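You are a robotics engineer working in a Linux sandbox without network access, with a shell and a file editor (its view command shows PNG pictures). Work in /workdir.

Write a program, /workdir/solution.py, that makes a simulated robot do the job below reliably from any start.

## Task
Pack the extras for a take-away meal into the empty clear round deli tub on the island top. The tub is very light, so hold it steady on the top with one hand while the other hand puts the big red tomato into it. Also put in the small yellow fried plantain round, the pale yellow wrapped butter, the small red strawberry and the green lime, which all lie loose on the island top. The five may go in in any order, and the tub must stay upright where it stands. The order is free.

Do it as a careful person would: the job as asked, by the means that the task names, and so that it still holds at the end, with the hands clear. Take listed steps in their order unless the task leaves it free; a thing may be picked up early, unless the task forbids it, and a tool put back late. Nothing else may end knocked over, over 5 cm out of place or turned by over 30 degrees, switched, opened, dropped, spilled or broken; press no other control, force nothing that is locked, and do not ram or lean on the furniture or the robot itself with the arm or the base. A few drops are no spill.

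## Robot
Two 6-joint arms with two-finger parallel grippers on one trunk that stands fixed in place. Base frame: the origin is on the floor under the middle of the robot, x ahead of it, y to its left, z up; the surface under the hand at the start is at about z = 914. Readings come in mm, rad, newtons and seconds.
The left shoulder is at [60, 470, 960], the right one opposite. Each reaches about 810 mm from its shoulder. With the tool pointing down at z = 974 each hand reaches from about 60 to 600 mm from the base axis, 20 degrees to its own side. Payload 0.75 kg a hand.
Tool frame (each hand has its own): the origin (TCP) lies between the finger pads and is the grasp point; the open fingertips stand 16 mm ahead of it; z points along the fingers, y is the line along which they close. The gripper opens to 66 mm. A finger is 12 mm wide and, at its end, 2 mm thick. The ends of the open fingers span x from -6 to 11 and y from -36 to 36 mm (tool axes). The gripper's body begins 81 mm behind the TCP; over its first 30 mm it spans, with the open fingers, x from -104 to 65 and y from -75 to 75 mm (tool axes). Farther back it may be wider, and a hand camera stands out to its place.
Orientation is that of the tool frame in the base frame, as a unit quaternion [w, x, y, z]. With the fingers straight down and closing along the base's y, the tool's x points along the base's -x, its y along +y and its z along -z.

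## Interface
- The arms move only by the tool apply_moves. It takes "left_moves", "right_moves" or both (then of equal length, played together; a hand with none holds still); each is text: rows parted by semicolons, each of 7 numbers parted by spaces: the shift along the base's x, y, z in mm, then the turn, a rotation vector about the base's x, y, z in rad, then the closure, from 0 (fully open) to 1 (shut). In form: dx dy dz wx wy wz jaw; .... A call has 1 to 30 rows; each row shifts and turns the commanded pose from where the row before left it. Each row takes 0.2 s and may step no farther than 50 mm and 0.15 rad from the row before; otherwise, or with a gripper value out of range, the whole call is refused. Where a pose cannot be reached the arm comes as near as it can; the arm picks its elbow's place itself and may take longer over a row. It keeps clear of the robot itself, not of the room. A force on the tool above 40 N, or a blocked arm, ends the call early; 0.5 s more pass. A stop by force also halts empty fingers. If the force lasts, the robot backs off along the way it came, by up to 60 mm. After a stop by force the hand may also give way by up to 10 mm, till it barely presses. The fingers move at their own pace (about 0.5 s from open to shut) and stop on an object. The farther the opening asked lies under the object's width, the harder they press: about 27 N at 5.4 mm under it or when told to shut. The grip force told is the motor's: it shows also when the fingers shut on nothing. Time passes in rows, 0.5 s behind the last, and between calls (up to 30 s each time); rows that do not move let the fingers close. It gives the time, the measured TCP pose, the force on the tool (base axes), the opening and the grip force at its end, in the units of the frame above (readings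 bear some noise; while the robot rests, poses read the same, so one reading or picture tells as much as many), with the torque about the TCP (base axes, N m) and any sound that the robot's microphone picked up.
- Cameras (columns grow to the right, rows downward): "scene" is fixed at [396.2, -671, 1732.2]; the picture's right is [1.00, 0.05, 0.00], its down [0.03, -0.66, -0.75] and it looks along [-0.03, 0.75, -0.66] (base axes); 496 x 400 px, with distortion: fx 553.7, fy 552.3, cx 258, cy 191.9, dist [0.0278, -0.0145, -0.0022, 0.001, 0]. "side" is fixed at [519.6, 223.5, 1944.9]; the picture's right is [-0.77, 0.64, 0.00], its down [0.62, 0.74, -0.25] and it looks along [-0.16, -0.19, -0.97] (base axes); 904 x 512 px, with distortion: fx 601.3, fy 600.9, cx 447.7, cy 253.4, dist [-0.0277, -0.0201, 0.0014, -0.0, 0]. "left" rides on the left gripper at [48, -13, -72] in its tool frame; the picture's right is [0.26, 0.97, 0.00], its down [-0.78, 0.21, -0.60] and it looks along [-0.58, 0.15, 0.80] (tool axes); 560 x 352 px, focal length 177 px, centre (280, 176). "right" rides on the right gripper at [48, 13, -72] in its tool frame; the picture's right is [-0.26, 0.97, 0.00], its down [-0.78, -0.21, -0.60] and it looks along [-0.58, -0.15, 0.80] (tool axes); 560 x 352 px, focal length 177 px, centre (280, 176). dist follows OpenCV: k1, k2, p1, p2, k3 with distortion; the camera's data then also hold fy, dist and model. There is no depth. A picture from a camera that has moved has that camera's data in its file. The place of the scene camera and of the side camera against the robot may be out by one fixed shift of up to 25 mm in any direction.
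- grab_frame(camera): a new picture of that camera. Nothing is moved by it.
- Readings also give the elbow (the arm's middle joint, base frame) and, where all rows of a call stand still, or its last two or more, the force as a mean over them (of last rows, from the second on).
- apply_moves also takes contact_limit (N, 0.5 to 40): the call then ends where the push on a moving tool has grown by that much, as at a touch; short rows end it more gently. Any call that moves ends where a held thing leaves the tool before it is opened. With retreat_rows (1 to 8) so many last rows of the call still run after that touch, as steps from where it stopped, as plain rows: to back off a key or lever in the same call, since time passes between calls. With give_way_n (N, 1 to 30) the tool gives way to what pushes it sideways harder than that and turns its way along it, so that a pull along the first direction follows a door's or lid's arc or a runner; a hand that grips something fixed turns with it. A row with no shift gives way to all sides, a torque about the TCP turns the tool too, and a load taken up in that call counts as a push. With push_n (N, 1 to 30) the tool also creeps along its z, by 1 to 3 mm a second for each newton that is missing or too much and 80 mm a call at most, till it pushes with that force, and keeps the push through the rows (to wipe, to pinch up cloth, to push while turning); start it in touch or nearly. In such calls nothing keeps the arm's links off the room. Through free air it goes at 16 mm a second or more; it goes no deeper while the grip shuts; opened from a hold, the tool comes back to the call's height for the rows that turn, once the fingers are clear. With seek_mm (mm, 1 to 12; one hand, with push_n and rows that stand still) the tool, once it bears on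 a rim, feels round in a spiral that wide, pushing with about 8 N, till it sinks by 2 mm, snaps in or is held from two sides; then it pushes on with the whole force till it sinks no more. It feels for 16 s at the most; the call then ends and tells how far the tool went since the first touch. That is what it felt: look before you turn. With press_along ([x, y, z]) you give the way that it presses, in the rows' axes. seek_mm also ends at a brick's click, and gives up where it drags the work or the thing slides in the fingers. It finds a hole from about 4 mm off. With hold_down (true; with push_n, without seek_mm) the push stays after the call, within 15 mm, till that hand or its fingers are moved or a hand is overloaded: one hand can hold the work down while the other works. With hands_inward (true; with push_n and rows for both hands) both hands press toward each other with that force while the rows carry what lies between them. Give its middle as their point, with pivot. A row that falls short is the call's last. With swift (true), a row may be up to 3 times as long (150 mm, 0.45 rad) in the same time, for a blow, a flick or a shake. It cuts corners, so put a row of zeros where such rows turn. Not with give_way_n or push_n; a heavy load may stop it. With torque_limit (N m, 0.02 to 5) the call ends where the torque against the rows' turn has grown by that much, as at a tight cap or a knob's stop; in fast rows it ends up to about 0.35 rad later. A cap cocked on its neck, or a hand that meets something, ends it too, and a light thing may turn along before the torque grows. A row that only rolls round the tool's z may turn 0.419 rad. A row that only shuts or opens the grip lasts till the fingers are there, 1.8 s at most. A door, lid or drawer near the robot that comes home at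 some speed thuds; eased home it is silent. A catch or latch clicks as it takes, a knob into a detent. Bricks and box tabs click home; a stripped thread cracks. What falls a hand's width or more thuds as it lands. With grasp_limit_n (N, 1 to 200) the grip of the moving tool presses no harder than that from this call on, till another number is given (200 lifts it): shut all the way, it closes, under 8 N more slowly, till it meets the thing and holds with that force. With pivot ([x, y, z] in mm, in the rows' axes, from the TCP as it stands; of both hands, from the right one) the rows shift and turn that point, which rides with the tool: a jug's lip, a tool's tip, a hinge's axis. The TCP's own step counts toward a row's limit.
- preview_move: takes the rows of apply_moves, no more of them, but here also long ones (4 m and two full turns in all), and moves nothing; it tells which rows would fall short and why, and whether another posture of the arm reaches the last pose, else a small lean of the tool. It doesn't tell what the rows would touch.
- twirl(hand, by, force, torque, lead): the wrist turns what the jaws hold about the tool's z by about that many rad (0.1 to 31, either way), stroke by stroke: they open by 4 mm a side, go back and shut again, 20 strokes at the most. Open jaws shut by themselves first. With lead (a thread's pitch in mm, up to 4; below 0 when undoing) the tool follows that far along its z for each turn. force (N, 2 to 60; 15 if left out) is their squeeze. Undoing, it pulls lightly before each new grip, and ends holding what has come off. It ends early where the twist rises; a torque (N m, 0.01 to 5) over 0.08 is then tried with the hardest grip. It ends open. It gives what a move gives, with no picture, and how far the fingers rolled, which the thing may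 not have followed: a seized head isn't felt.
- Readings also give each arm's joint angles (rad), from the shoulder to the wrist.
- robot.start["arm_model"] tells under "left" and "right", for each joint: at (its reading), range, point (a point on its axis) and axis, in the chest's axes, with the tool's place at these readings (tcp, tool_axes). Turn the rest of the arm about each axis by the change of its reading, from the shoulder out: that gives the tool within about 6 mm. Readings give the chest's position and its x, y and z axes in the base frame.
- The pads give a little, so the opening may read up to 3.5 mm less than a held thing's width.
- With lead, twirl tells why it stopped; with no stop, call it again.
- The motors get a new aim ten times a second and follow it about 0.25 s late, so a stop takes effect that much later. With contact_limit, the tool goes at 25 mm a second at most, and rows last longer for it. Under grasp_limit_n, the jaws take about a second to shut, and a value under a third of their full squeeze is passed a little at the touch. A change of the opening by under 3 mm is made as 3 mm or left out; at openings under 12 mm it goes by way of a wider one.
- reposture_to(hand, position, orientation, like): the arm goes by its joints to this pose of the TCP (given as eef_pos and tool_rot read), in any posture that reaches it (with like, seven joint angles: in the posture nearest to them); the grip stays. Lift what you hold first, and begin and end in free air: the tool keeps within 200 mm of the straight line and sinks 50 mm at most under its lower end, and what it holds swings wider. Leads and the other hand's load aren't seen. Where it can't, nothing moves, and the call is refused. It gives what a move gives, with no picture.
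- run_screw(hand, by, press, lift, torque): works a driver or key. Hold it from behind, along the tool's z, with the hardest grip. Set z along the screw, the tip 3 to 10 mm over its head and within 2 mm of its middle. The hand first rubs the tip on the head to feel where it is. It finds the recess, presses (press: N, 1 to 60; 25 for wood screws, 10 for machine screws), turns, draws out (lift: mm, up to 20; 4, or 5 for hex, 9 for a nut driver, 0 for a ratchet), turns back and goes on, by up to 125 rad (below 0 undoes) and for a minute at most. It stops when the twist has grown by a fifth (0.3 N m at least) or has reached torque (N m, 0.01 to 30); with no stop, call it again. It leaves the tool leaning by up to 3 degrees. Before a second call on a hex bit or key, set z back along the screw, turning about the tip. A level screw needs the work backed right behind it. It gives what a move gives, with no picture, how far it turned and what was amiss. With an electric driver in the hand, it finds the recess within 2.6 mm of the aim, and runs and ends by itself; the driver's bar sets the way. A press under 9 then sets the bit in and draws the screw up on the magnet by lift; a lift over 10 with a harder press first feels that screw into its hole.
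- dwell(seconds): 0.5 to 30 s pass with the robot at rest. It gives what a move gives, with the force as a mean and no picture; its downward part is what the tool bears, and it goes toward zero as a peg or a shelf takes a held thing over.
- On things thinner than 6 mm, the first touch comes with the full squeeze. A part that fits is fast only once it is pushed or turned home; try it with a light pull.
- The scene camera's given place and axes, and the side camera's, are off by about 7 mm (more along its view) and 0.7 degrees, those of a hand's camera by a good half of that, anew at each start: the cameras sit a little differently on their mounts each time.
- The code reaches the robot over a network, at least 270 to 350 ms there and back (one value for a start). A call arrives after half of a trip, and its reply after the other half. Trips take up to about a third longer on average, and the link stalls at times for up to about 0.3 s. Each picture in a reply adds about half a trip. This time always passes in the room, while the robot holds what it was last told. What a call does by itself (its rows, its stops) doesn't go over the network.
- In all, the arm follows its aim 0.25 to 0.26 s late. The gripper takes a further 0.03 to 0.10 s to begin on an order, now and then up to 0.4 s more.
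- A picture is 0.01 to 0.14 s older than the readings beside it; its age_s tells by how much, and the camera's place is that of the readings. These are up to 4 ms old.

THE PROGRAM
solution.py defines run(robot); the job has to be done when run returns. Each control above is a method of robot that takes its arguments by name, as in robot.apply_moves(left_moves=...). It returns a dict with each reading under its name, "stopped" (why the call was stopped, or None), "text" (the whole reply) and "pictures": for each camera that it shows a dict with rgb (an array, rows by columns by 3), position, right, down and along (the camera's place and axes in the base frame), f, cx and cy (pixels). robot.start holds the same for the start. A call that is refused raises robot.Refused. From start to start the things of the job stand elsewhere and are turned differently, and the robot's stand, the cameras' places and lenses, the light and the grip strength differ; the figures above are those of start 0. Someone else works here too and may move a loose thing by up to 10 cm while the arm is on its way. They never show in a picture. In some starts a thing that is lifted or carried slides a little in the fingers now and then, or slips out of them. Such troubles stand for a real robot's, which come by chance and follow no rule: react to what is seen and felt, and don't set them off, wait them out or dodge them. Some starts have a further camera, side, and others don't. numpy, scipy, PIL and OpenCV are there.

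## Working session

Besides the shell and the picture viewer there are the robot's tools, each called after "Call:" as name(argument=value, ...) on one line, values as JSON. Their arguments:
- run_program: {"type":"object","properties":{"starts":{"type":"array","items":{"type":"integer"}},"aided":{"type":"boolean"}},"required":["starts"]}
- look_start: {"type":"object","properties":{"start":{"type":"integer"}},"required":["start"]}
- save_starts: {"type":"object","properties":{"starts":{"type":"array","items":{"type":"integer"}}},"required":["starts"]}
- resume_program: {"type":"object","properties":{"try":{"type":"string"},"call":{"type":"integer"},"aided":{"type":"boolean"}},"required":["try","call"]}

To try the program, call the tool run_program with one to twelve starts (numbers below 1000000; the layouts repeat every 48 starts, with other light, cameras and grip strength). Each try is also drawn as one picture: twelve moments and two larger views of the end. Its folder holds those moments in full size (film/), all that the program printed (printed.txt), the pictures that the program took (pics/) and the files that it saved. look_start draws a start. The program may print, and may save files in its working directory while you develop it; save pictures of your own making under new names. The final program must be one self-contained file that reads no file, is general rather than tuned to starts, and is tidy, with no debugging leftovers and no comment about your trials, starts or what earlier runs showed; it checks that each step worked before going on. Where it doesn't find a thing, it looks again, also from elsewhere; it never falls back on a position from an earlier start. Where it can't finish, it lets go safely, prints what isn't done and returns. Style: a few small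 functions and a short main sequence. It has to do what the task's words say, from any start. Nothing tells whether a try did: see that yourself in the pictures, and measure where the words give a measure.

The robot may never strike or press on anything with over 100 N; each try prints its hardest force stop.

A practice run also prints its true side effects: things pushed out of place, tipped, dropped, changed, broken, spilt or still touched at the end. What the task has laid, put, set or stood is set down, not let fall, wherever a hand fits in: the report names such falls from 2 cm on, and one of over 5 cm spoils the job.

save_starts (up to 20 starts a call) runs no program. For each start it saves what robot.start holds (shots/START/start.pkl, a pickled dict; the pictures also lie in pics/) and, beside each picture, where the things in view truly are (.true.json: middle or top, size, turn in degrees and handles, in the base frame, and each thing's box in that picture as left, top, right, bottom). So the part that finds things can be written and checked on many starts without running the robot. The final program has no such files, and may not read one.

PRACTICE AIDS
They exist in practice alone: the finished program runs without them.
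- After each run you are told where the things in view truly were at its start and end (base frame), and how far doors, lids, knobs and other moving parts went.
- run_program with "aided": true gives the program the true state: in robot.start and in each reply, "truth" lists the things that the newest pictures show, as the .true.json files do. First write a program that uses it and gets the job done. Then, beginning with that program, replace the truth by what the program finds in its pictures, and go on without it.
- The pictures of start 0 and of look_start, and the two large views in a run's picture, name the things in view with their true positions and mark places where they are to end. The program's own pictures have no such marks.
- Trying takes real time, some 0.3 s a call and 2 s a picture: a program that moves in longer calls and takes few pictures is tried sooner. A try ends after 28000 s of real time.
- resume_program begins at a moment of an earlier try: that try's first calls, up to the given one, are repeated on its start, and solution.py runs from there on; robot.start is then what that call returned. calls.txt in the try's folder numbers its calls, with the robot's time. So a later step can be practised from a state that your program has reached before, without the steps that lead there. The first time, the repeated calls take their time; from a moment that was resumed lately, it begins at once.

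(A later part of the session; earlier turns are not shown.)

Call:
run_program(starts=[216196,414799,193689,310], aided=true)

```text
start 216196: the program ran to its end; ended at 463 s after 258 calls; force stops 0; side effects: none; picture: runs/040_start216196/film.png
truly, at the start (base frame, mm): empty deli tub middle [454.0, 56.0, 953.0], turned -161.0 degrees; tomato middle [309.0, 83.0, 938.0], turned 108.0 degrees; fried plantain round middle [339.0, -72.0, 928.0], turned 15.0 degrees; wrapped butter middle [297.0, -230.0, 945.0], turned 57.0 degrees; hulled strawberry middle [474.0, -418.0, 927.0], turned 144.0 degrees; lime middle [418.0, -252.0, 933.0], turned -125.0 degrees; kitchen timer dial middle [580.0, 618.0, 954.0], turned to 0.0 degrees (shut 0.0, open 270.0); kitchen timer middle [590.0, 610.0, 929.0], turned -90.0 degrees; kitchen scale tare button middle [594.0, 255.0, 933.0], slid to -0.0 (shut 0.0, open 2.0); lunch box drawer middle [423.0, -165.0, 768.0], slid to 0.0 (shut 0.0, open 298.0)
truly, at the end (base frame, mm): empty deli tub middle [464.0, 57.0, 953.0], turned -176.0 degrees; tomato middle [448.0, 49.0, 943.0], turned 155.0 degrees; fried plantain round middle [436.0, 58.0, 980.0], turned 132.0 degrees; wrapped butter middle [484.0, 42.0, 983.0], turned -44.0 degrees; hulled strawberry middle [488.0, 35.0, 933.0], turned 93.0 degrees; lime middle [455.0, 89.0, 1004.0], turned -142.0 degrees; lid middle [548.0, -675.0, 1032.0], turned 180.0 degrees; lid middle [633.0, -593.0, 1113.0], turned -170.0 degrees; kitchen scale tare button middle [594.0, 255.0, 933.0], slid to -0.0 (shut 0.0, open 2.0); yogurt tub middle [548.0, -675.0, 974.0], turned 180.0 degrees; kitchen timer middle [590.0, 610.0, 929.0], turned -90.0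 degrees; oil bottle middle [633.0, -593.0, 1016.0], turned -170.0 degrees; probe thermometer on button middle [682.0, -448.0, 936.0], slid to -0.0 (shut 0.0, open 3.0)
truly, parts that move: kitchen timer dial turns from 0 (shut) to 270 (open) degrees: 0 at the start, 0 to 0 on the way, 0 at the end; kitchen scale tare button slides from 0 (shut) to 2 (open) mm: -0 at the start, -0 to -0 on the way, -0 at the end; lunch box drawer slides from 0 (shut) to 298 (open) mm: 0 at the start, 0 to 0 on the way, 0 at the end; linen top drawer slides from 0 (shut) to 298 (open) mm: -0 at the start, -0 to -0 on the way, -0 at the end; probe thermometer on button slides from 0 (shut) to 3 (open) mm: -0 at the start, -0 to -0 on the way, -0 at the end

start 414799: the program ran to its end; ended at 384 s after 216 calls; force stops 0; side effects: none; picture: runs/040_start414799/film.png
truly, at the start (base frame, mm): empty deli tub middle [516.0, 111.0, 953.0], turned -134.0 degrees; tomato middle [458.0, 323.0, 938.0], turned 46.0 degrees; fried plantain round middle [478.0, -52.0, 928.0], turned -173.0 degrees; wrapped butter middle [375.0, -50.0, 945.0], turned -149.0 degrees; hulled strawberry middle [587.0, -139.0, 927.0], turned 12.0 degrees; lime middle [415.0, -320.0, 933.0], turned -17.0 degrees
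truly, at the end (base frame, mm): empty deli tub middle [517.0, 107.0, 953.0], turned -133.0 degrees; tomato middle [508.0, 116.0, 942.0], turned -76.0 degrees; fried plantain round middle [518.0, 137.0, 979.0], turned -155.0 degrees; wrapped butter middle [531.0, 88.0, 987.0], turned -149.0 degrees; hulled strawberry middle [543.0, 101.0, 931.0], turned 10.0 degrees; lime middle [491.0, 107.0, 985.0], turned -31.0 degrees; lid middle [598.0, -425.0, 1032.0], turned 180.0 degrees; yogurt tub middle [598.0, -425.0, 974.0], turned 180.0 degrees; empty blue sachet middle [510.0, -615.0, 925.0], turned -150.0 degrees; lid middle [683.0, -343.0, 1113.0], turned -170.0 degrees; folded salmon slice middle [461.0, -748.0, 979.0], turned 163.0 degrees; folded salmon slice middle [517.0, -721.0, 981.0], turned 85.0 degrees; vacuum flask lid middle [684.0, -508.0, 1071.0], turned 155.0 degrees; folded salmon slice middle [472.0, -752.0, 956.0], turned 127.0 degrees; oil bottle middle [683.0, -343.0, 1016.0], turned -170.0 degrees; folded salmon slice middle [495.0, -759.0, 987.0], turned 108.0 degrees
truly, parts that move: lunch box drawer slides from 0 (shut) to 298 (open) mm: 0 at the start, 0 to 0 on the way, 0 at the end; kitchen scale tare button slides from 0 (shut) to 2 (open) mm: -0 at the start, -0 to -0 on the way, -0 at the end; probe thermometer on button slides from 0 (shut) to 3 (open) mm: -0 at the start, -0 to -0 on the way, -0 at the end; cutlery top drawer slides from 0 (shut) to 298 (open) mm: 0 at the start, 0 to 0 on the way, 0 at the end

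start 193689: the program ran to its end; ended at 522 s after 296 calls; force stops 0; side effects: none; picture: runs/040_start193689/film.png
truly, at the start (base frame, mm): empty deli tub middle [515.0, 90.0, 953.0], turned -3.0 degrees; tomato middle [416.0, 319.0, 938.0], turned -175.0 degrees; fried plantain round middle [355.0, 54.0, 928.0], turned 155.0 degrees; wrapped butter middle [335.0, -175.0, 945.0], turned 18.0 degrees; hulled strawberry middle [623.0, -32.0, 927.0], turned 165.0 degrees; lime middle [524.0, -332.0, 933.0], turned 121.0 degrees
truly, at the end (base frame, mm): empty deli tub middle [527.0, 100.0, 953.0], turned 4.0 degrees; tomato middle [515.0, 101.0, 942.0], turned -62.0 degrees; fried plantain round middle [497.0, 104.0, 985.0], turned 156.0 degrees; wrapped butter middle [542.0, 118.0, 973.0], turned -21.0 degrees; hulled strawberry middle [541.0, 77.0, 931.0], turned 161.0 degrees; lime middle [522.0, 72.0, 984.0], turned -142.0 degrees; lid middle [598.0, -475.0, 1032.0], turned 180.0 degrees; yogurt tub middle [598.0, -475.0, 974.0], turned 180.0 degrees; empty blue sachet middle [510.0, -665.0, 925.0], turned -150.0 degrees; lid middle [683.0, -393.0, 1113.0], turned -170.0 degrees; oil bottle middle [683.0, -393.0, 1016.0], turned -170.0 degrees; vacuum flask lid middle [683.0, -558.0, 1071.0], turned 155.0 degrees; cutlery top drawer middle [472.0, -545.0, 751.0], slid to 0.0 (shut 0.0, open 298.0); folded salmon slice middle [460.0, -798.0, 979.0], turned 163.0 degrees; vacuum flask middle [685.0, -555.0, 989.0], turned 155.0 degrees; folded salmon slice middle [517.0, -771.0, 981.0], turned 85.0 degrees
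truly, parts that move: lunch box drawer slides from 0 (shut) to 298 (open) mm: 0 at the start, 0 to 0 on the way, 0 at the end; kitchen scale tare button slides from 0 (shut) to 2 (open) mm: -0 at the start, -0 to -0 on the way, -0 at the end; probe thermometer on button slides from 0 (shut) to 3 (open) mm: -0 at the start, -0 to -0 on the way, -0 at the end; cutlery top drawer slides from 0 (shut) to 298 (open) mm: 0 at the start, 0 to 0 on the way, 0 at the end
[151] Setback: the butter slipped from the fingers

start 310: the program ran to its end; ended at 410 s after 225 calls; force stops 0; side effects: none; picture: runs/040_start310/film.png
truly, at the start (base frame, mm): empty deli tub middle [423.0, 148.0, 953.0], turned -8.0 degrees; tomato middle [353.0, 374.0, 938.0], turned 50.0 degrees; fried plantain round middle [309.0, 190.0, 928.0], turned -56.0 degrees; wrapped butter middle [293.0, -10.0, 945.0], turned -38.0 degrees; hulled strawberry middle [543.0, -128.0, 927.0], turned -129.0 degrees; lime middle [440.0, -245.0, 933.0], turned -65.0 degrees; lid middle [548.0, -425.0, 1032.0], turned 180.0 degrees; yogurt tub middle [548.0, -425.0, 974.0], turned 180.0 degrees; empty blue sachet middle [460.0, -615.0, 925.0], turned -150.0 degrees; vacuum flask lid middle [634.0, -508.0, 1071.0], turned 155.0 degrees; folded salmon slice middle [411.0, -748.0, 979.0], turned 163.0 degrees; folded salmon slice middle [467.0, -721.0, 981.0], turned 85.0 degrees; lid middle [633.0, -343.0, 1113.0], turned -170.0 degrees; folded salmon slice middle [422.0, -752.0, 956.0], turned 127.0 degrees; folded salmon slice middle [473.0, -738.0, 965.0], turned 116.0 degrees; vacuum flask middle [635.0, -505.0, 989.0], turned 155.0 degrees
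truly, at the end (base frame, mm): empty deli tub middle [410.0, 149.0, 953.0], turned -2.0 degrees; tomato middle [413.0, 134.0, 942.0], turned -8.0 degrees; fried plantain round middle [440.0, 149.0, 975.0], turned -21.0 degrees; wrapped butter middle [393.0, 166.0, 972.0], turned 56.0 degrees; hulled strawberry middle [432.0, 169.0, 932.0], turned 21.0 degrees; lime middle [409.0, 119.0, 985.0], turned 15.0 degrees; lid middle [548.0, -425.0, 1032.0], turned 180.0 degrees; yogurt tub middle [548.0, -425.0, 974.0], turned 180.0 degrees; empty blue sachet middle [460.0, -615.0, 925.0], turned -150.0 degrees; lid middle [633.0, -343.0, 1113.0], turned -170.0 degrees; vacuum flask lid middle [634.0, -508.0, 1071.0], turned 155.0 degrees; oil bottle middle [633.0, -343.0, 1016.0], turned -170.0 degrees; kitchen scale tare button middle [594.0, 505.0, 933.0], slid to -0.0 (shut 0.0, open 2.0); folded salmon slice middle [467.0, -721.0, 981.0], turned 85.0 degrees; folded salmon slice middle [411.0, -748.0, 979.0], turned 163.0 degrees; vacuum flask middle [635.0, -505.0, 989.0], turned 155.0 degrees
truly, parts that move: lunch box drawer slides from 0 (shut) to 298 (open) mm: 0 at the start, 0 to 0 on the way, 0 at the end; kitchen scale tare button slides from 0 (shut) to 2 (open) mm: -0 at the start, -0 to -0 on the way, -0 at the end; probe thermometer on button slides from 0 (shut) to 3 (open) mm: -0 at the start, -0 to -0 on the way, -0 at the end; cutlery top drawer slides from 0 (shut) to 298 (open) mm: 0 at the start, 0 to 0 on the way, 0 at the end; linen top drawer slides from 0 (shut) to 298 (open) mm: -0 at the start, -0 to -0 on the way, -0 at the end
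```

```bash
cd /workdir; ls; cd dev; ls; cat build.sh; md5sum final_039.py ../solution.py
```

```text
dev
head.txt
pics
runs
shots
solution.py
start0
a.py
b.py
base_0_0.8_24.pkl
base_1_0.8_24.pkl
build.sh
butter_pts.npy
c.py
common.py
core.py
d1.py
d2.py
d3.py
d4.py
d5.py
d6.py
d7.py
d8.py
d9.py
debug.py
e.py
e10.py
e11.py
e12.py
e13.py
e14.py
e15.py
e16.py
e2.py
e3.py
e4.py
e5.py
e6.py
e7.py
e8.py
e9.py
end1.png
endview.py
final.py
final_023.py
final_028.py
final_039.py
find.py
g1.py
g2.py
g3.py
g4.py
g5.py
g6.py
g7.py
g8.py
g9.py
h1.py
h2.py
h3.py
h4.py
h5.py
h6.py
hull_butter.npy
job.py
job1.sh
kin.py
lg.py
m.py
m1.py
m2.py
m3.py
n0.txt
n1.txt
o0.txt
o1.txt
o2.txt
oa.txt
ob.txt
old1
old2
old3
old4
old5
old6
old7
old8
orders.py
p0.txt
p1.py
p1.txt
p2.py
pk.py
pk2.py
pk3.py
pk4.py
pk5.py
plan.py
q1.py
q2.py
q3.py
q4.py
q5.py
q6.py
q7.py
q7b.py
q8.py
q9.py
r3.sh
r4.sh
rs.py
rs1.py
s1.py
s116.png
scan.sh
sim.py
sim2.py
sim3.py
sim4.py
sq.py
sv.sh
t1.py
t10.py
t11.py
t12.py
t13.py
t13m.py
t14.py
t2.py
t3.py
t4.py
t5.py
t6.py
t7.py
t8.py
t9.py
v.py
v2.py
va.py
vb.py
vis.py
w.sh
x1.py
x2.py
#!/bin/sh
cd /workdir/dev
cat core.py find.py plan.py job.py > final.py
if [ "$1" = final ]; then cp final.py ../solution.py; else cat final.py debug.py $1 > ../solution.py; fi
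python3 -m py_compile ../solution.py && wc -l final.py; rm -rf ../__pycache__
2cdc852157c71c39fedac4e20026e339  final_039.py
ab4e81910de4a3b2ffd7d5ee00ae71b4  ../solution.py
```

```bash
cd /workdir/dev; ./build.sh final; md5sum ../solution.py; cat core.py
```

```text
1178 final.py
2cdc852157c71c39fedac4e20026e339  ../solution.py
"""Pack a strawberry, a tomato, butter, a lime and a plantain round into a clear deli tub.

The arms' readings are too rough for the narrow tub, so the veins of the stone top serve as a map: each
picture of a hand's camera is placed on it, and that tells where the hand truly is. The foods are found by
colour and size, the tub by the rings that it draws over the veins. The five only just fit, so each is lowered
to the lowest free place by the wall. After any setback the hands are freed and the top is surveyed anew.
Lengths are in mm and angles in rad, in the base frame; a frame or pose is a 4 x 4 matrix.
"""
import itertools

import cv2
import numpy as np
from scipy.optimize import least_squares
from scipy.spatial.transform import Rotation

TOP = 914.0                                   # height of the island top
MAP_X, MAP_Y = 150, -650                      # first cell of the map, which has 1 mm a cell and its rows along x
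MAP_ROWS, MAP_COLS = 700, 1300
UP = np.array([0.0, 0.0, 1.0])
STRETCHED, REACH = 606, 578                   # shoulder to wrist with the arm straight, and as far as is used
WRIST = 200                                   # wrist to TCP
FLOOR, RIM = TOP + 5, TOP + 78                # the tub
FOOT_RADIUS, RIM_RADIUS, WALL = 44, 55, 3     # its outline and the thickness of its wall
ON_TOP = np.array([15, 15, 1, 0.1, 0.1, 3])   # doubt in the place (mm) and turn (rad) of a food
IN_TUB = np.array([12, 12, 12, 0.8, 0.8, 0.8])
TALLEST = TOP + 62                            # no loose food stands higher
TOUR = [(270, 120, 1120, 0.15), (410, 110, 1110, 0.35), (490, 200, 1100, 0.55), (290, 340, 1120, 0.15)]   # with leans
HOPELESS = 30                                 # a plan that costs more is not tried


class Setback(Exception):
    """A step did not work."""


# ---------------------------------------------------------------- geometry

def turn(vector):
    return Rotation.from_rotvec(vector).as_matrix()


def turn_of(matrix):
    return Rotation.from_matrix(matrix).as_rotvec()


def pose(place, axes):
    result = np.zeros(np.shape(axes)[:-2] + (4, 4))
    result[..., :3, :3], result[..., :3, 3], result[..., 3, 3] = axes, place, 1
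    return result


def raised(frame, height):
    return pose(frame[..., :3, 3] + np.multiply.outer(height, UP), frame[..., :3, :3])


def apart(frame, other):
    """The level distance between two frames."""
    return np.linalg.norm(frame[:2, 3] - other[:2, 3])


def step_between(frame, other):
    """The shift and the turn from one frame to the other."""
    return np.r_[other[:3, 3] - frame[:3, 3], turn_of(other[:3, :3] @ frame[:3, :3].T)]


def placed(frame, points):
    """Points given in a frame, or in each of many, in the base frame."""
    return points @ np.swapaxes(frame[..., :3, :3], -1, -2) + frame[..., None, :3, 3]


def tool_axes(angles):
    """Fingers down, yawed by the third angle and leaned toward x and y by the first two."""
    angles = np.asarray(angles, float)
    return turn(angles[..., [1, 0, 2]] * [1, -1, 0]) @ turn(angles * UP) * [-1, 1, -1]


def tool_angles(axes):
    """The inverse of tool_axes."""
    lean = axes[:2, 2] / np.sinc(np.arccos(np.clip(-axes[2, 2], -1, 1)) / np.pi)
    side = turn([-lean[1], lean[0], 0]) @ axes[:, 1]
    return np.r_[lean, np.arctan2(-side[0], side[1])]


def yaw_of(frames):
    return np.arctan2(-frames[:, 0, 1], frames[:, 1, 1])


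def circle(count):
    angles = 2 * np.pi * np.arange(count) / count
    return np.c_[np.cos(angles), np.sin(angles)]


def search(cost, low, high):
    """The values between these bounds with the least cost, and that cost."""
    random, low, high = np.random.default_rng(0), np.array(low, float), np.array(high, float)
    tries = random.uniform(low, high, (8, 300, len(low)))
    costs = np.concatenate([cost(batch) for batch in tries])
    best, least = np.vstack(tries)[costs.argsort()[:24]], np.sort(costs)[:24]
    for spread in np.geomspace(0.08, 0.004, 24):
        tries = np.clip(best + spread * (high - low) * random.normal(size=(10, *best.shape)), low, high)
        costs = np.vstack([cost(np.vstack(tries)).reshape(10, -1), least])
        best, least = np.concatenate([tries, best[None]])[costs.argmin(0), np.arange(24)], costs.min(0)
    return best[least.argmin()], least.min()


# ---------------------------------------------------------------- pictures

def blurred(image, mask, sigma):
    """A blur that draws only on the pixels of the mask."""
    return cv2.GaussianBlur(image * mask, (0, 0), sigma) / (cv2.GaussianBlur(mask, (0, 0), sigma) + 1e-4)


def despeckled(mask, size):
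    return cv2.morphologyEx(np.uint8(mask), cv2.MORPH_OPEN, np.ones((size, size)))


def grown(mask, size):
    return cv2.dilate(mask, np.ones((size, size))) > 0


def warped(image, warp, shape):
    return cv2.warpPerspective(image, warp, shape[::-1], flags=cv2.INTER_LINEAR | cv2.WARP_INVERSE_MAP)


class View:
    """A picture, its camera's pose and what each pixel shows."""

    def __init__(self, picture):
        self.lens = np.array([[picture["f"], 0, picture["cx"] - 0.5],
                              [0, picture.get("fy", picture["f"]), picture["cy"] - 0.5], [0, 0, 1]])
        self.rgb = cv2.undistort(np.ascontiguousarray(picture["rgb"]), self.lens,
                                 np.array(picture.get("dist", [0] * 5), float))
        axes = turn(turn_of(np.c_[picture["right"], picture["down"], picture["along"]]))
        self.pose = pose(picture["position"], axes)
        soft = cv2.GaussianBlur(self.rgb.astype(np.float32), (0, 0), 0.9)
        level = soft.mean(2)
        low, high = np.percentile(level[level > 0.5 * np.percentile(level, 95)], [30, 80])
        white = np.median(soft[(level >= low) & (level <= high)], 0)
        light, a, b = cv2.split(cv2.cvtColor(np.minimum(0.75 * soft / white, 1), cv2.COLOR_RGB2LAB))
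        self.chroma, self.hue = np.hypot(a, b), np.degrees(np.arctan2(b, a))
        self.dark = despeckled((light < 42) & (self.chroma < 14), 5)
        self.cream = despeckled((b - a > 4.5) & (self.hue > 88) & (self.chroma < 13) & ~grown(self.dark, 5), 3)
        coloured = despeckled((self.chroma > 13) | (b - a > 7), 3)
        self.stone = np.uint8(~grown(self.dark | coloured, 7))
        self.grey = np.log(self.rgb.astype(np.float32).mean(2) + 8)

    def pixels(self, points):
        seen = (points - self.pose[:3, 3]) @ self.pose[:3, :3] @ self.lens.T
        return seen[..., :2] / np.maximum(seen[..., 2:], 1e-3)

    def rays(self, pixels):
        rays = np.c_[pixels, np.ones(len(pixels))] @ np.linalg.inv(self.lens).T @ self.pose[:3, :3].T
        return rays / np.linalg.norm(rays, axis=1)[:, None]

    def ground(self, pixels, height=TOP):
        rays = self.rays(pixels)
        return self.pose[:3, 3] + rays * (height - self.pose[2, 3]) / rays[:, 2:]

    def flat(self, step=1):
        """The picture laid onto the top as map cells, and a weight for each cell."""
        x, y = np.ogrid[MAP_X:MAP_X + MAP_ROWS:step, MAP_Y:MAP_Y + MAP_COLS:step]
        eye, axes = self.pose[:3, 3], self.pose[:3, :3]
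        warp = self.lens @ axes.T @ np.c_[[0, step, 0], [step, 0, 0], [MAP_X, MAP_Y, TOP] - eye]
        grey, stone = (warped(image, warp, (x.size, y.size)) for image in (self.grey, self.stone))
        depth = (x - eye[0]) * axes[0, 2] + (y - eye[1]) * axes[1, 2] + (TOP - eye[2]) * axes[2, 2]
        grain = depth ** 2 / self.lens[0, 0] / (eye[2] - TOP)
        usable = (depth > 10) & (grain < 5) & (np.hypot(x - eye[0], y - eye[1]) < 3 * (eye[2] - TOP))
        return grey, np.float32(stone * usable / np.maximum(grain, 1.5) ** 2)


def match_patches(image, mask, reference, known, half, reach, stride):
    """Cells of the image and where their patches lie in the reference."""
    size = 2 * half + 1
    enough = (cv2.blur(mask, (size, size)) > 0.8) & (cv2.blur(known, (size, size)) > 0.5)
    padded = np.pad(reference, reach)
    pairs = []
    for i, j in np.argwhere(enough[half:-half:stride, half:-half:stride]) * stride:
        fit = cv2.matchTemplate(padded[i:i + size + 2 * reach, j:j + size + 2 * reach],
                                image[i:i + size, j:j + size], cv2.TM_CCORR_NORMED)
        _, best, _, (u, v) = cv2.minMaxLoc(fit)
        if best > 0.55 and 0 < u < 2 * reach and 0 < v < 2 * reach:
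            before, after = fit[[v - 1, v], [u, u - 1]], fit[[v + 1, v], [u, u + 1]]
            peak = np.array([v, u]) + (after - before) / (2 * (2 * best - after - before) + 1e-9)
            pairs.append([[i, j], [i, j] + peak - reach])
    return np.reshape(pairs, (-1, 2, 2)) + half


def nudged(frame, change):
    """A frame shifted and turned; the turn is given in mm at a lever of 200 mm."""
    return pose(frame[:3, 3] + change[:3], turn(change[3:] / 200) @ frame[:3, :3])


class TopMap:
    """The veins of the stone top, by which any picture of it can be placed."""

    def __init__(self):
        self.total = np.zeros((MAP_ROWS, MAP_COLS), np.float32)
        self.weight = np.zeros((MAP_ROWS, MAP_COLS), np.float32)
        self.bare = np.zeros((MAP_ROWS, MAP_COLS), np.uint8)

    def add(self, view):
        grey, weight = view.flat()
        mask = np.float32(weight > 0)
        weight = weight * cv2.blur(mask, (15, 15)) ** 4
        self.total += weight * (grey - blurred(grey, mask, 25))
        self.weight += weight
        self.known = np.float32(self.weight > 0)
        self.grey = self.total / (self.weight + 1e-9)
        self.veins = (blurred(self.grey, self.known, 1.2) - blurred(self.grey, self.known, 6)) * self.known

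    def place(self, view, doubt=90):
        """Correct the view's pose; gives its matched pixels and their places, or None."""
        guess = view.pose
        for step, half, reach, stride, slack in ((2, 12, doubt // 2, 8, 5), (1, 18, 10, 16, 1.5), (1, 16, 4, 14, 1)):
            grey, weight = view.flat(step)
            mask = np.float32(weight > 0)
            veins = (blurred(grey, mask, max(1.2 / step, 0.9)) - blurred(grey, mask, 6 / step)) * mask
            reference = cv2.resize(self.veins, None, fx=1 / step, fy=1 / step, interpolation=cv2.INTER_AREA)
            pairs = match_patches(veins, mask, reference, self.known[::step, ::step], half, reach, stride)
            pairs = step * pairs + [MAP_X, MAP_Y]
            agree = cv2.findHomography(pairs[:, 0], pairs[:, 1], cv2.RANSAC, slack)[1] if len(pairs) > 11 else None
            if agree is None or agree.sum() < (12 if step > 1 else 30):
                view.pose = guess
                return None
            seen, places = np.insert(pairs[agree.ravel() > 0], 2, TOP, axis=2).transpose(1, 0, 2)
            pixels, before = view.pixels(seen), view.pose

            def misfit(change):
                view.pose = nudged(before, change)
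                return np.r_[(view.ground(pixels) - places)[:, :2].ravel(), change / 40]

            misfit(least_squares(misfit, np.zeros(6), loss="soft_l1", f_scale=0.5).x)
        for i, j in np.int32(places[:, :2] - [MAP_X, MAP_Y]):
            self.bare[i - 15:i + 15, j - 15:j + 15] = 1
        return pixels, places


def adjust(scene, views, matches, read_places):
    """Fit the scene camera's pose so that the hand views agree with it and with the arms' readings."""
    pairs = [(pixels[::1 + len(pixels) // 120], scene.pixels(places[::1 + len(pixels) // 120]))
             for pixels, places in matches]
    cameras = [scene, *views]
    before = [camera.pose for camera in cameras]

    def misfit(changes):
        for camera, frame, change in zip(cameras, before, changes.reshape(-1, 6)):
            camera.pose = nudged(frame, change)
        return np.concatenate([(view.pixels(scene.ground(other)) - own).ravel()
                               for view, (own, other) in zip(views, pairs)]
                              + [(view.pose[:3, 3] - place) / 8 for view, place in zip(views, read_places)]
                              + [changes[:3] / 40])

    misfit(least_squares(misfit, np.zeros(6 * len(cameras)), loss="soft_l1").x)


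# ---------------------------------------------------------------- arms

class Arm:
    """One arm: its kinematics, the lag of its soft joints and where its hand truly is."""

    JOINTS = [0, 1, 3, 4, 5, 6]
    SAG = np.array([0, 48, 35, 0, -80, 0]) * 1e-6         # rad for each mm of lever
    FRICTION = np.array([3, 3, 7, 3.7, 5.5, 3.5]) * 1e-3  # rad
    LOAD_FRICTION = np.array([0, 30, 9, 0, 0, 0]) * 1e-6  # rad for each mm of lever

    def __init__(self, robot, side):
        self.robot, self.side = robot, side
        model, chest = robot.start["arm_model"][side], np.array(robot.start["chest position"])
        self.home, self.limits, self.points, self.axes = (
            np.array(model[key])[self.JOINTS] for key in ("at", "range", "point", "axis"))
        self.points = self.points + chest
        self.shoulder = self.points[1]
        self.home_pose = pose(model["tcp"] + chest, turn(turn_of(np.transpose(model["tool_axes"]))))
        self.slack = np.zeros(6)       # for each joint, the side from which its friction is taken up
        self.jaw, self.force = 0.0, 5
        self.error = np.eye(4)         # the true pose against the one read
        self.outward = np.sign(self.shoulder[1])
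        self.load = self.grip = None   # the food in the hand, and its frame in tool axes
        self.note(robot.start)
        first = View(robot.start["pictures"][side])
        self.mount = self.told_mount = np.linalg.inv(self.read) @ first.pose
        self.brightest = first.rgb.max(2)
        self.fit_mount(first)

    def note(self, reply):
        """Take over the readings of a reply."""
        axes = Rotation.from_quat(np.roll(reply[self.side + "_tool_rot"], -1)).as_matrix()
        self.read = pose(reply[self.side + "_eef_pos"], axes)
        self.joints = self.solve(self.read, np.array(reply[self.side + "_joint angles"])[self.JOINTS])
        self.width = reply[self.side + "_gripper_width"]

    def true(self, frame):
        return pose(frame[..., :3, 3] + self.error[:3, 3], frame[..., :3, :3] @ self.error[:3, :3])

    def as_read(self, frame):
        return pose(frame[..., :3, 3] - self.error[:3, 3], frame[..., :3, :3] @ self.error[:3, :3].T)

    @property
    def pose(self):
        return self.true(self.read)

    def forward(self, joints):
        """The tool's pose at these joint angles, and its Jacobian."""
        frame, axes, points = np.eye(4), [], []
        for spin, axis, point in zip(turn(self.axes * (joints - self.home)[:, None]), self.axes, self.points):
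            axes.append(frame[:3, :3] @ axis)
            points.append(frame[:3, :3] @ point + frame[:3, 3])
            frame = frame @ pose(point - spin @ point, spin)
        frame = frame @ self.home_pose
        return frame, np.vstack([np.cross(axes, frame[:3, 3] - points).T, 200 * np.transpose(axes)])

    def solve(self, target, joints, fine=False):
        """The joint angles for a pose. Fine moves leave the shoulder still and lean the tool a little instead."""
        weights = np.repeat([1, 0.15 if fine else 1], 3)
        for _ in range(40):
            frame, jacobian = self.forward(joints)
            miss = weights * np.repeat([1, 200], 3) * step_between(frame, target)
            jacobian = weights[:, None] * jacobian * [1, not fine, 1, 1, 1, 1]
            step = np.linalg.solve(jacobian.T @ jacobian + 4 * np.eye(6), jacobian.T @ miss)
            joints = np.clip(joints + step * 0.3 / max(np.abs(step).max(), 0.3), *self.limits.T)
            if np.abs(step).max() < 1e-4:
                break
        return joints

    def lag(self, joints):
        """How far each joint sags under its command, and how far its friction lets it trail."""
        lever = self.forward(joints)[1][2]
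        return self.SAG * lever, self.FRICTION + self.LOAD_FRICTION * np.abs(lever)

    def aim(self, joints):
        """The command that leaves the soft joints at these angles."""
        sag, band = self.lag(joints)
        return self.forward(joints + sag + self.slack * band)[0]

    def strain(self, frames):
        """How far poses lie beyond the arm's reach or its wrist's easy range; 0 within them."""
        frames = self.as_read(frames)
        wrist = frames[:, :3, 3] - WRIST * frames[:, :3, 2] - self.shoulder
        span = np.linalg.norm(wrist, axis=1)
        side = np.cross(UP, wrist) / np.hypot(*wrist.T[:2])[:, None]
        stoop = turn(side * np.arccos(np.minimum(span / STRETCHED, 1))[:, None])
        forearm = np.einsum("nij,nj->ni", stoop, wrist) / span[:, None]
        hinge = np.cross(forearm, frames[:, :3, 2])
        bend = np.arccos(np.clip((forearm * frames[:, :3, 2]).sum(1), -1, 1))
        twist = np.arctan2((hinge * np.cross(forearm, side)).sum(1), (hinge * side).sum(1))
        roll = np.arctan2((hinge * frames[:, :3, 0]).sum(1), (hinge * frames[:, :3, 1]).sum(1))
        roll += 2 * np.pi * np.round((np.arctan2(wrist[:, 1], wrist[:, 0]) - yaw_of(frames) - roll) / (2 * np.pi))
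        beyond = np.maximum([0.35 - bend, bend - 2.1, np.abs(twist) - 1.3, np.abs(roll) - 2.8], 0)
        return np.maximum(span - REACH, 0) + np.maximum(220 - span, 0) + 100 * beyond.sum(0)

    def within_reach(self, frame):
        """The pose, leaned away from the shoulder as far as the arm's length asks."""
        place, axes = self.as_read(frame)[:3, 3], self.as_read(frame)[:3, :3]
        span, spin = np.linalg.norm(place - self.shoulder), np.cross(axes[:, 2], place - self.shoulder)
        allowed = np.arccos(np.clip((span ** 2 + WRIST ** 2 - (REACH + 2) ** 2) / (2 * WRIST * span), -1, 1))
        excess = max(np.arccos(axes[:, 2] @ (place - self.shoulder) / span) - allowed, 0)
        return self.true(pose(place, turn(excess * spin / np.linalg.norm(spin)) @ axes))

    def path(self, end, pace):
        """Poses on the straight way from here to the end, so many mm apart."""
        ends = np.array([np.r_[frame[:3, 3], tool_angles(frame[:3, :3])] for frame in (self.pose, end)])
        change = ends[1] - ends[0]
        steps = np.linspace(*ends, 2 + int(max(np.linalg.norm(change[:3]) / pace, np.linalg.norm(change[3:]) / 0.1)))
        return [self.within_reach(frame) for frame in pose(steps[1:, :3], tool_axes(steps[1:, 3:]))]

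    def rows(self, target, pace, fine):
        """The rows that lead to a pose, with the joints' lag allowed for."""
        joints, aims = self.joints, [self.aim(self.joints)]
        for frame in self.path(target, min(pace, 16) if self.load else pace):
            before, joints = joints, self.solve(self.as_read(frame), joints, fine)
            self.slack = np.clip(self.slack + (joints - before) / 0.003, -1, 1) * [1, not fine, 1, 1, 1, 1]
            aims.append(self.aim(joints))
        return [step_between(last, aim) for last, aim in zip(aims, aims[1:])]

    def move(self, target, pace=30, fine=False):
        """Go straight to a pose, by so many mm a row. Friction alone can stop a stretched arm; it then goes on."""
        for _ in range(4):
            stopped = self.send(self.rows(target, pace, fine))
            if not stopped:
                return
            if np.linalg.norm(self.read[:3] @ [0, 0, -WRIST, 1] - self.shoulder) < 530:
                break
        raise Setback(stopped)

    def rise(self, height, **options):
        if height > 2:
            self.move(raised(self.pose, height), **options)

    def hover(self, target, height=28):
        """Come to a place above a pose from which fine moves reach it."""
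        above = self.solve(self.as_read(raised(target, height)), self.solve(self.as_read(target), self.joints), True)
        self.move(self.true(self.forward(above)[0]), 20)

    def lower(self, target, press=12):
        """Come down on a pose, or press by so many mm on what is in the way; gives the height that is left."""
        left, pressed = self.pose[2, 3] - target[2, 3], 0
        for _ in range(8):
            if pressed > press or left < 2.5 and apart(self.pose, target) < 2.5:
                break
            step = min(9, press + 2 - pressed)
            before, asked = left, (left - step) * (left > step + 2)
            self.move(raised(target, asked), 7, True)
            left = self.pose[2, 3] - target[2, 3]
            pressed = max(left - asked, 0) + pressed * (before - left < 3)
        if pressed > max(press, 8):
            self.send([np.r_[(pressed - 8) * UP, 0, 0, 0]])
        return left

    def send(self, rows, **options):
        """Play rows; gives why they were stopped, if they were."""
        lines = []
        for row in rows:
            parts = int(max(np.linalg.norm(row[:3]) / 49, np.linalg.norm(row[3:]) / 0.145)) + 1
            lines += [" ".join(f"{value:.5f}" for value in (*row / parts, self.jaw))] * parts
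        for first in range(0, len(lines), 30):
            try:
                reply = self.robot.apply_moves(**{self.side + "_moves": ";".join(lines[first:first + 30])}, **options)
            except self.robot.Refused as refusal:
                raise Setback(refusal) from None
            self.note(reply)
            if reply["stopped"]:
                self.slack = np.clip(-np.divide(*self.lag(self.joints)), -1, 1)
                if "left the tool" in reply["stopped"]:
                    food, self.load = self.load, None
                    raise Setback(f"the {food.name if food else 'tub'} slipped from the fingers")
                return reply["stopped"]

    def open_to(self, width):
        for force in (12, 14, 17):
            if width == 66 and 62.9 < self.width < 65.5:   # the jaws make no step under 3 mm, so they take a run-up
                self.jaw = 0.12
                self.send([np.zeros(6)], grasp_limit_n=force)
        self.jaw = float(np.clip(1 - width / 66, 0, 1))
        self.send([np.zeros(6)], grasp_limit_n=self.force)

    def fit_mount(self, view):
        """Place the camera on the hand by the corners of the open fingertips."""
        self.brightest = np.maximum(self.brightest, view.rgb.max(2))
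        near = np.sign(self.mount[1, 3])
        tips = np.array([[8, 33.5 * near, 16], [8, -33.5 * near, 16]])
        before, view.pose = view.pose, self.told_mount
        found = []
        for pixel, way in zip(view.pixels(tips), ([-near, -1], [0.3 * near, -1])):
            corner = np.int32(pixel) - 30
            patch = cv2.resize(self.brightest[corner[1]:corner[1] + 76, corner[0]:corner[0] + 60], None, fx=4, fy=4)
            dark = np.uint8(patch < np.mean(np.percentile(patch, [2, 85])))
            _, labels, stats, _ = cv2.connectedComponentsWithStats(dark)
            finger = np.argwhere(labels == 1 + stats[1:, 4].argmax())[:, ::-1]
            found.append(corner + (finger[finger @ way > (finger @ way).max() - 1.5].mean(0) + 0.5) / 4 - 0.5)
        rays = view.rays(np.array(found))
        across = np.eye(3) - rays[:, :, None] * rays[:, None, :]
        place = np.linalg.lstsq(across.sum(0), np.einsum("nij,nj->i", across, tips), rcond=None)[0]
        if np.linalg.norm(place - self.told_mount[:3, 3]) < 20:
            self.mount = pose(place, self.mount[:3, :3])
        view.pose = before

    def snap(self):
        """A picture of the hand's camera."""
        view = View(self.robot.grab_frame(camera=self.side)["pictures"][self.side])
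        if self.width > 65.5:
            self.fit_mount(view)
        view.pose = self.pose @ self.mount
        return view

    def trust(self, view):
        """Correct the readings by a picture that was placed on the map."""
        hand = view.pose @ np.linalg.inv(self.mount)
        self.error = pose(hand[:3, 3] - self.read[:3, 3], self.read[:3, :3].T @ hand[:3, :3])
```

```bash
cd /workdir/dev; cat find.py
```

```text
# ---------------------------------------------------------------- finding things

def on_map(frame):
    return 0 < frame[0, 3] - MAP_X < MAP_ROWS and 0 < frame[1, 3] - MAP_Y < MAP_COLS


def over_tub(frame, tub):
    return np.linalg.norm(frame[:2, 3] - tub) < RIM_RADIUS - 8 and frame[2, 3] < RIM + 50


class Food:
    """One of the five, as an ellipsoid of known size and colour."""

    def __init__(self, name, half, hues, chroma, flat, depth, force, radius, snug):
        self.name, self.half, self.hues, self.chroma = name, np.array(half), hues, chroma
        self.flat = flat                           # its underside, from round (0) to flat (1)
        self.in_hand = np.array([1.5, 0, depth])   # where its middle is held, in tool axes
        self.force = force                         # the grip that holds it without harm, N
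        self.radius = radius                       # how far from the tub's axis its middle may be let go
        self.snug = snug                           # how far lying low in the tub counts over being let go low
        self.oblong = half[1] > 1.2 * half[0]      # then it takes the least room on end, its thin side to the wall
        self.pale = chroma < 10                    # then its brightest faces show hardly any colour
        self.frame, self.packed, self.tries, self.lookalikes = None, False, 0, []

    def mask(self, view):
        return despeckled((view.hue > self.hues[0]) & (view.hue < self.hues[1]) & (view.chroma > self.chroma), 3)

    def offness(self, frame, view, rays):
        """How far rays pass from the middle; 1 is on the outline."""
        rays = rays @ frame[:3, :3] / self.half
        eye = (view.pose[:3, 3] - frame[:3, 3]) @ frame[:3, :3] / self.half
        along = np.minimum(rays @ eye, 0)
        return np.sqrt(np.maximum(eye @ eye - along ** 2 / (rays ** 2).sum(-1), 0))

    def agreement(self, frame, views):
        """Near 1 where the views show its colour inside this outline and none around it."""
        total = weight = 0.0
        for view in views:
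            pixels = np.argwhere(view.dark[::3, ::3] == 0) * 3
            off, own = self.offness(frame, view, view.rays(pixels[:, ::-1])), self.mask(view)[tuple(pixels.T)]
            inside, around = own[off < 0.75], own[(off > 1.25) & (off < 1.6)]
            if len(inside) > 1 and len(around) > 1:
                share = min(np.sqrt(len(inside) / 20), 1)
                total, weight = total + share * (inside.mean() - around.mean()), weight + share
        return total / (weight + 0.1 * len(views))

    def sightings(self, views, tub):
        """Frames on the top or in the tub that fit a patch of its colour, each with its agreement."""
        for view in views:
            _, _, stats, middles = cv2.connectedComponentsWithStats(self.mask(view))
            for (area, middle), height in itertools.product(zip(stats[1:, 4], middles[1:]), (0, 20, 40, 60)):
                frame = pose(view.ground(middle[None], TOP + self.half[2] + height)[0], np.eye(3))
                sight = frame[:3, 3] - view.pose[:3, 3]
                depth = max(sight @ view.pose[:3, 2], 0)
                radius = np.sqrt(area / np.pi * depth ** 3 / np.linalg.norm(sight)) / view.lens[0, 0]
                beside = on_map(frame) and np.linalg.norm(frame[:2, 3] - tub) > FOOT_RADIUS + self.half[0] - 4
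                if (0.7 < radius / self.half.mean() < 1.35 and (over_tub(frame, tub) or beside and not height)
                        and all(apart(frame, other) > 40 for other in self.lookalikes)):
                    yield frame, self.agreement(frame, views)

    def note_lookalikes(self, views, tub):
        """Remember other things of its colour and size, so as never to take one of them for it."""
        self.lookalikes = [frame for frame, agreement in self.sightings(views, tub)
                           if agreement > 0.45 and apart(frame, self.frame) > 130 and not over_tub(frame, tub)]

    def strayed(self, views, tub):
        """Whether the views show it outside the tub."""
        return any(agreement > 0.6 and not over_tub(frame, tub) for frame, agreement in self.sightings(views, tub))

    def find(self, views, tub):
        """Find it anew, or where it was last; gives whether the views show it."""
        frame, around = self.frame, tub if self.frame is None else self.frame[:2, 3]
        found, agreement = max(self.sightings(views, tub), default=(None, 0),
                               key=lambda seen: seen[1] - np.linalg.norm(seen[0][:2, 3] - around) / 2000)
        if agreement > (0.4 if frame is None else max(self.agreement(frame, views) + 0.15, 0.4)):
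            frame = found
        if frame is not None and over_tub(frame, tub):
            frame = self.fit([frame], views, IN_TUB)
        elif frame is not None:
            upright = pose([*frame[:2, 3], TOP + self.half[2]], np.eye(3))
            toppled = pose([*frame[:2, 3], TOP + self.half[0]], turn([0, np.pi / 2, 0]))
            frame = self.fit([upright, toppled] if self.tries > 1 else [upright], views, ON_TOP)
        seen = frame is not None and self.agreement(frame, views) > 0.33
        if seen or not self.packed:
            self.frame, self.packed = frame if seen else None, seen and over_tub(frame, tub)
        return seen

    def outline(self, frame, view):
        """Rays along the edge of its patch of colour, and which of them have nothing beside them that may hide it."""
        _, labels = cv2.connectedComponents(self.mask(view) | view.cream & self.pale)
        pixels = np.argwhere(labels)
        votes = labels[tuple(pixels[self.offness(frame, view, view.rays(pixels[:, ::-1])) < 1].T)]
        if len(votes) < 12:
            return np.zeros((0, 3)), np.zeros(0, bool)
        patch = np.uint8(labels == np.bincount(votes).argmax())
        edge = cv2.findContours(patch, cv2.RETR_EXTERNAL, cv2.CHAIN_APPROX_NONE)[0][0][::2, 0]
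        beneath = self.packed & (view.hue < 60)   # the red foods lie lowest in the tub
        hiding = view.dark | (view.chroma > 13) & ~beneath & ~grown(patch, 7)
        hiding = cv2.dilate(hiding, np.ones((9, 9)), borderValue=1)
        return view.rays(edge), hiding[edge[:, 1], edge[:, 0]] == 0

    def fit(self, frames, views, doubt):
        """Shift and turn one of these frames, the first by preference, onto the outlines by about the doubt."""
        outlines = [(view, *self.outline(frames[0], view)) for view in views]

        def moved(change, frame):
            return pose(frame[:3, 3] + change[:3], turn(change[3:]) @ frame[:3, :3])

        def misfit(change, frame):
            parts = [change / doubt]
            for view, rays, free in outlines:
                miss = (self.offness(moved(change, frame), view, rays) - 1) * self.half.mean()
                miss = np.where(free, miss, np.maximum(miss, 0))
                parts.append(np.arcsinh(miss / 1.5) * np.sqrt(8 / (len(miss) + 10)))
            return np.concatenate(parts)

        fits = [(least_squares(misfit, np.r_[np.zeros(5), yaw * doubt[5] / 3], x_scale=doubt, args=[frame]), frame)
                for frame in frames for yaw in (-0.8, 0.8)]
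        best, frame = min(fits, key=lambda fit: fit[0].cost * (1 if fit[1] is frames[0] else 1.2))
        return moved(best.x, frame)


def menu():
    """The five in the order of packing."""
    return [Food("strawberry", (12.5, 12.5, 12.5), (10, 60), 20, flat=0.6, depth=8, force=5, radius=40, snug=0.25),
            Food("tomato", (29, 29, 25), (10, 60), 20, flat=0.15, depth=11, force=8, radius=24, snug=0.45),
            Food("butter", (24, 36, 28), (88, 113), 7, flat=0.6, depth=3, force=11, radius=29, snug=0.8),
            Food("lime", (21.5, 23.5, 20), (113, 145), 18, flat=0, depth=8, force=8, radius=31, snug=0.8),
            Food("plantain", (19.5, 19.5, 15), (60, 93), 12, flat=1, depth=9, force=7, radius=31, snug=0.8)]


def tub_evidence(view, top):
    """For each map cell, how well a tub standing there explains where the view differs from the map."""
    grey, weight = view.flat()
    mask = np.float32((weight > 0) & (top.known > 0))
    rest = blurred(grey - top.grey, mask, 1.5)
    sure = cv2.erode(mask, np.ones((5, 5))) / (1 + (cv2.GaussianBlur(top.veins ** 2, (0, 0), 2) / 0.04 ** 2))
    slopes = np.dstack(np.gradient(rest)) * sure[..., None]
    eye = view.pose[:3, 3] - [MAP_X, MAP_Y, TOP]
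    evidence = np.zeros((MAP_ROWS, MAP_COLS), np.float32)
    for radius, height in ((RIM_RADIUS, RIM - TOP), (FOOT_RADIUS, 0)):
        grow = eye[2] / (eye[2] - height)
        warp = np.array([[grow, 0, eye[1] * (1 - grow)], [0, grow, eye[0] * (1 - grow)], [0, 0, 1]])
        level = np.pad(np.clip(warped(slopes, warp, evidence.shape), -0.012, 0.012), ((60, 60), (60, 60), (0, 0)))
        for arc in circle(80).reshape(10, 8, 2):
            edge = 0
            for way in np.float32(arc):
                i, j = np.int32(np.round(60 + radius * way))
                slope = level[i:i + MAP_ROWS, j:j + MAP_COLS]
                edge = edge + slope[..., 0] * way[0] + slope[..., 1] * way[1]
            evidence += np.maximum(edge, -0.5 * edge) / 0.04
    return evidence - cv2.blur(evidence, (25, 25))
```

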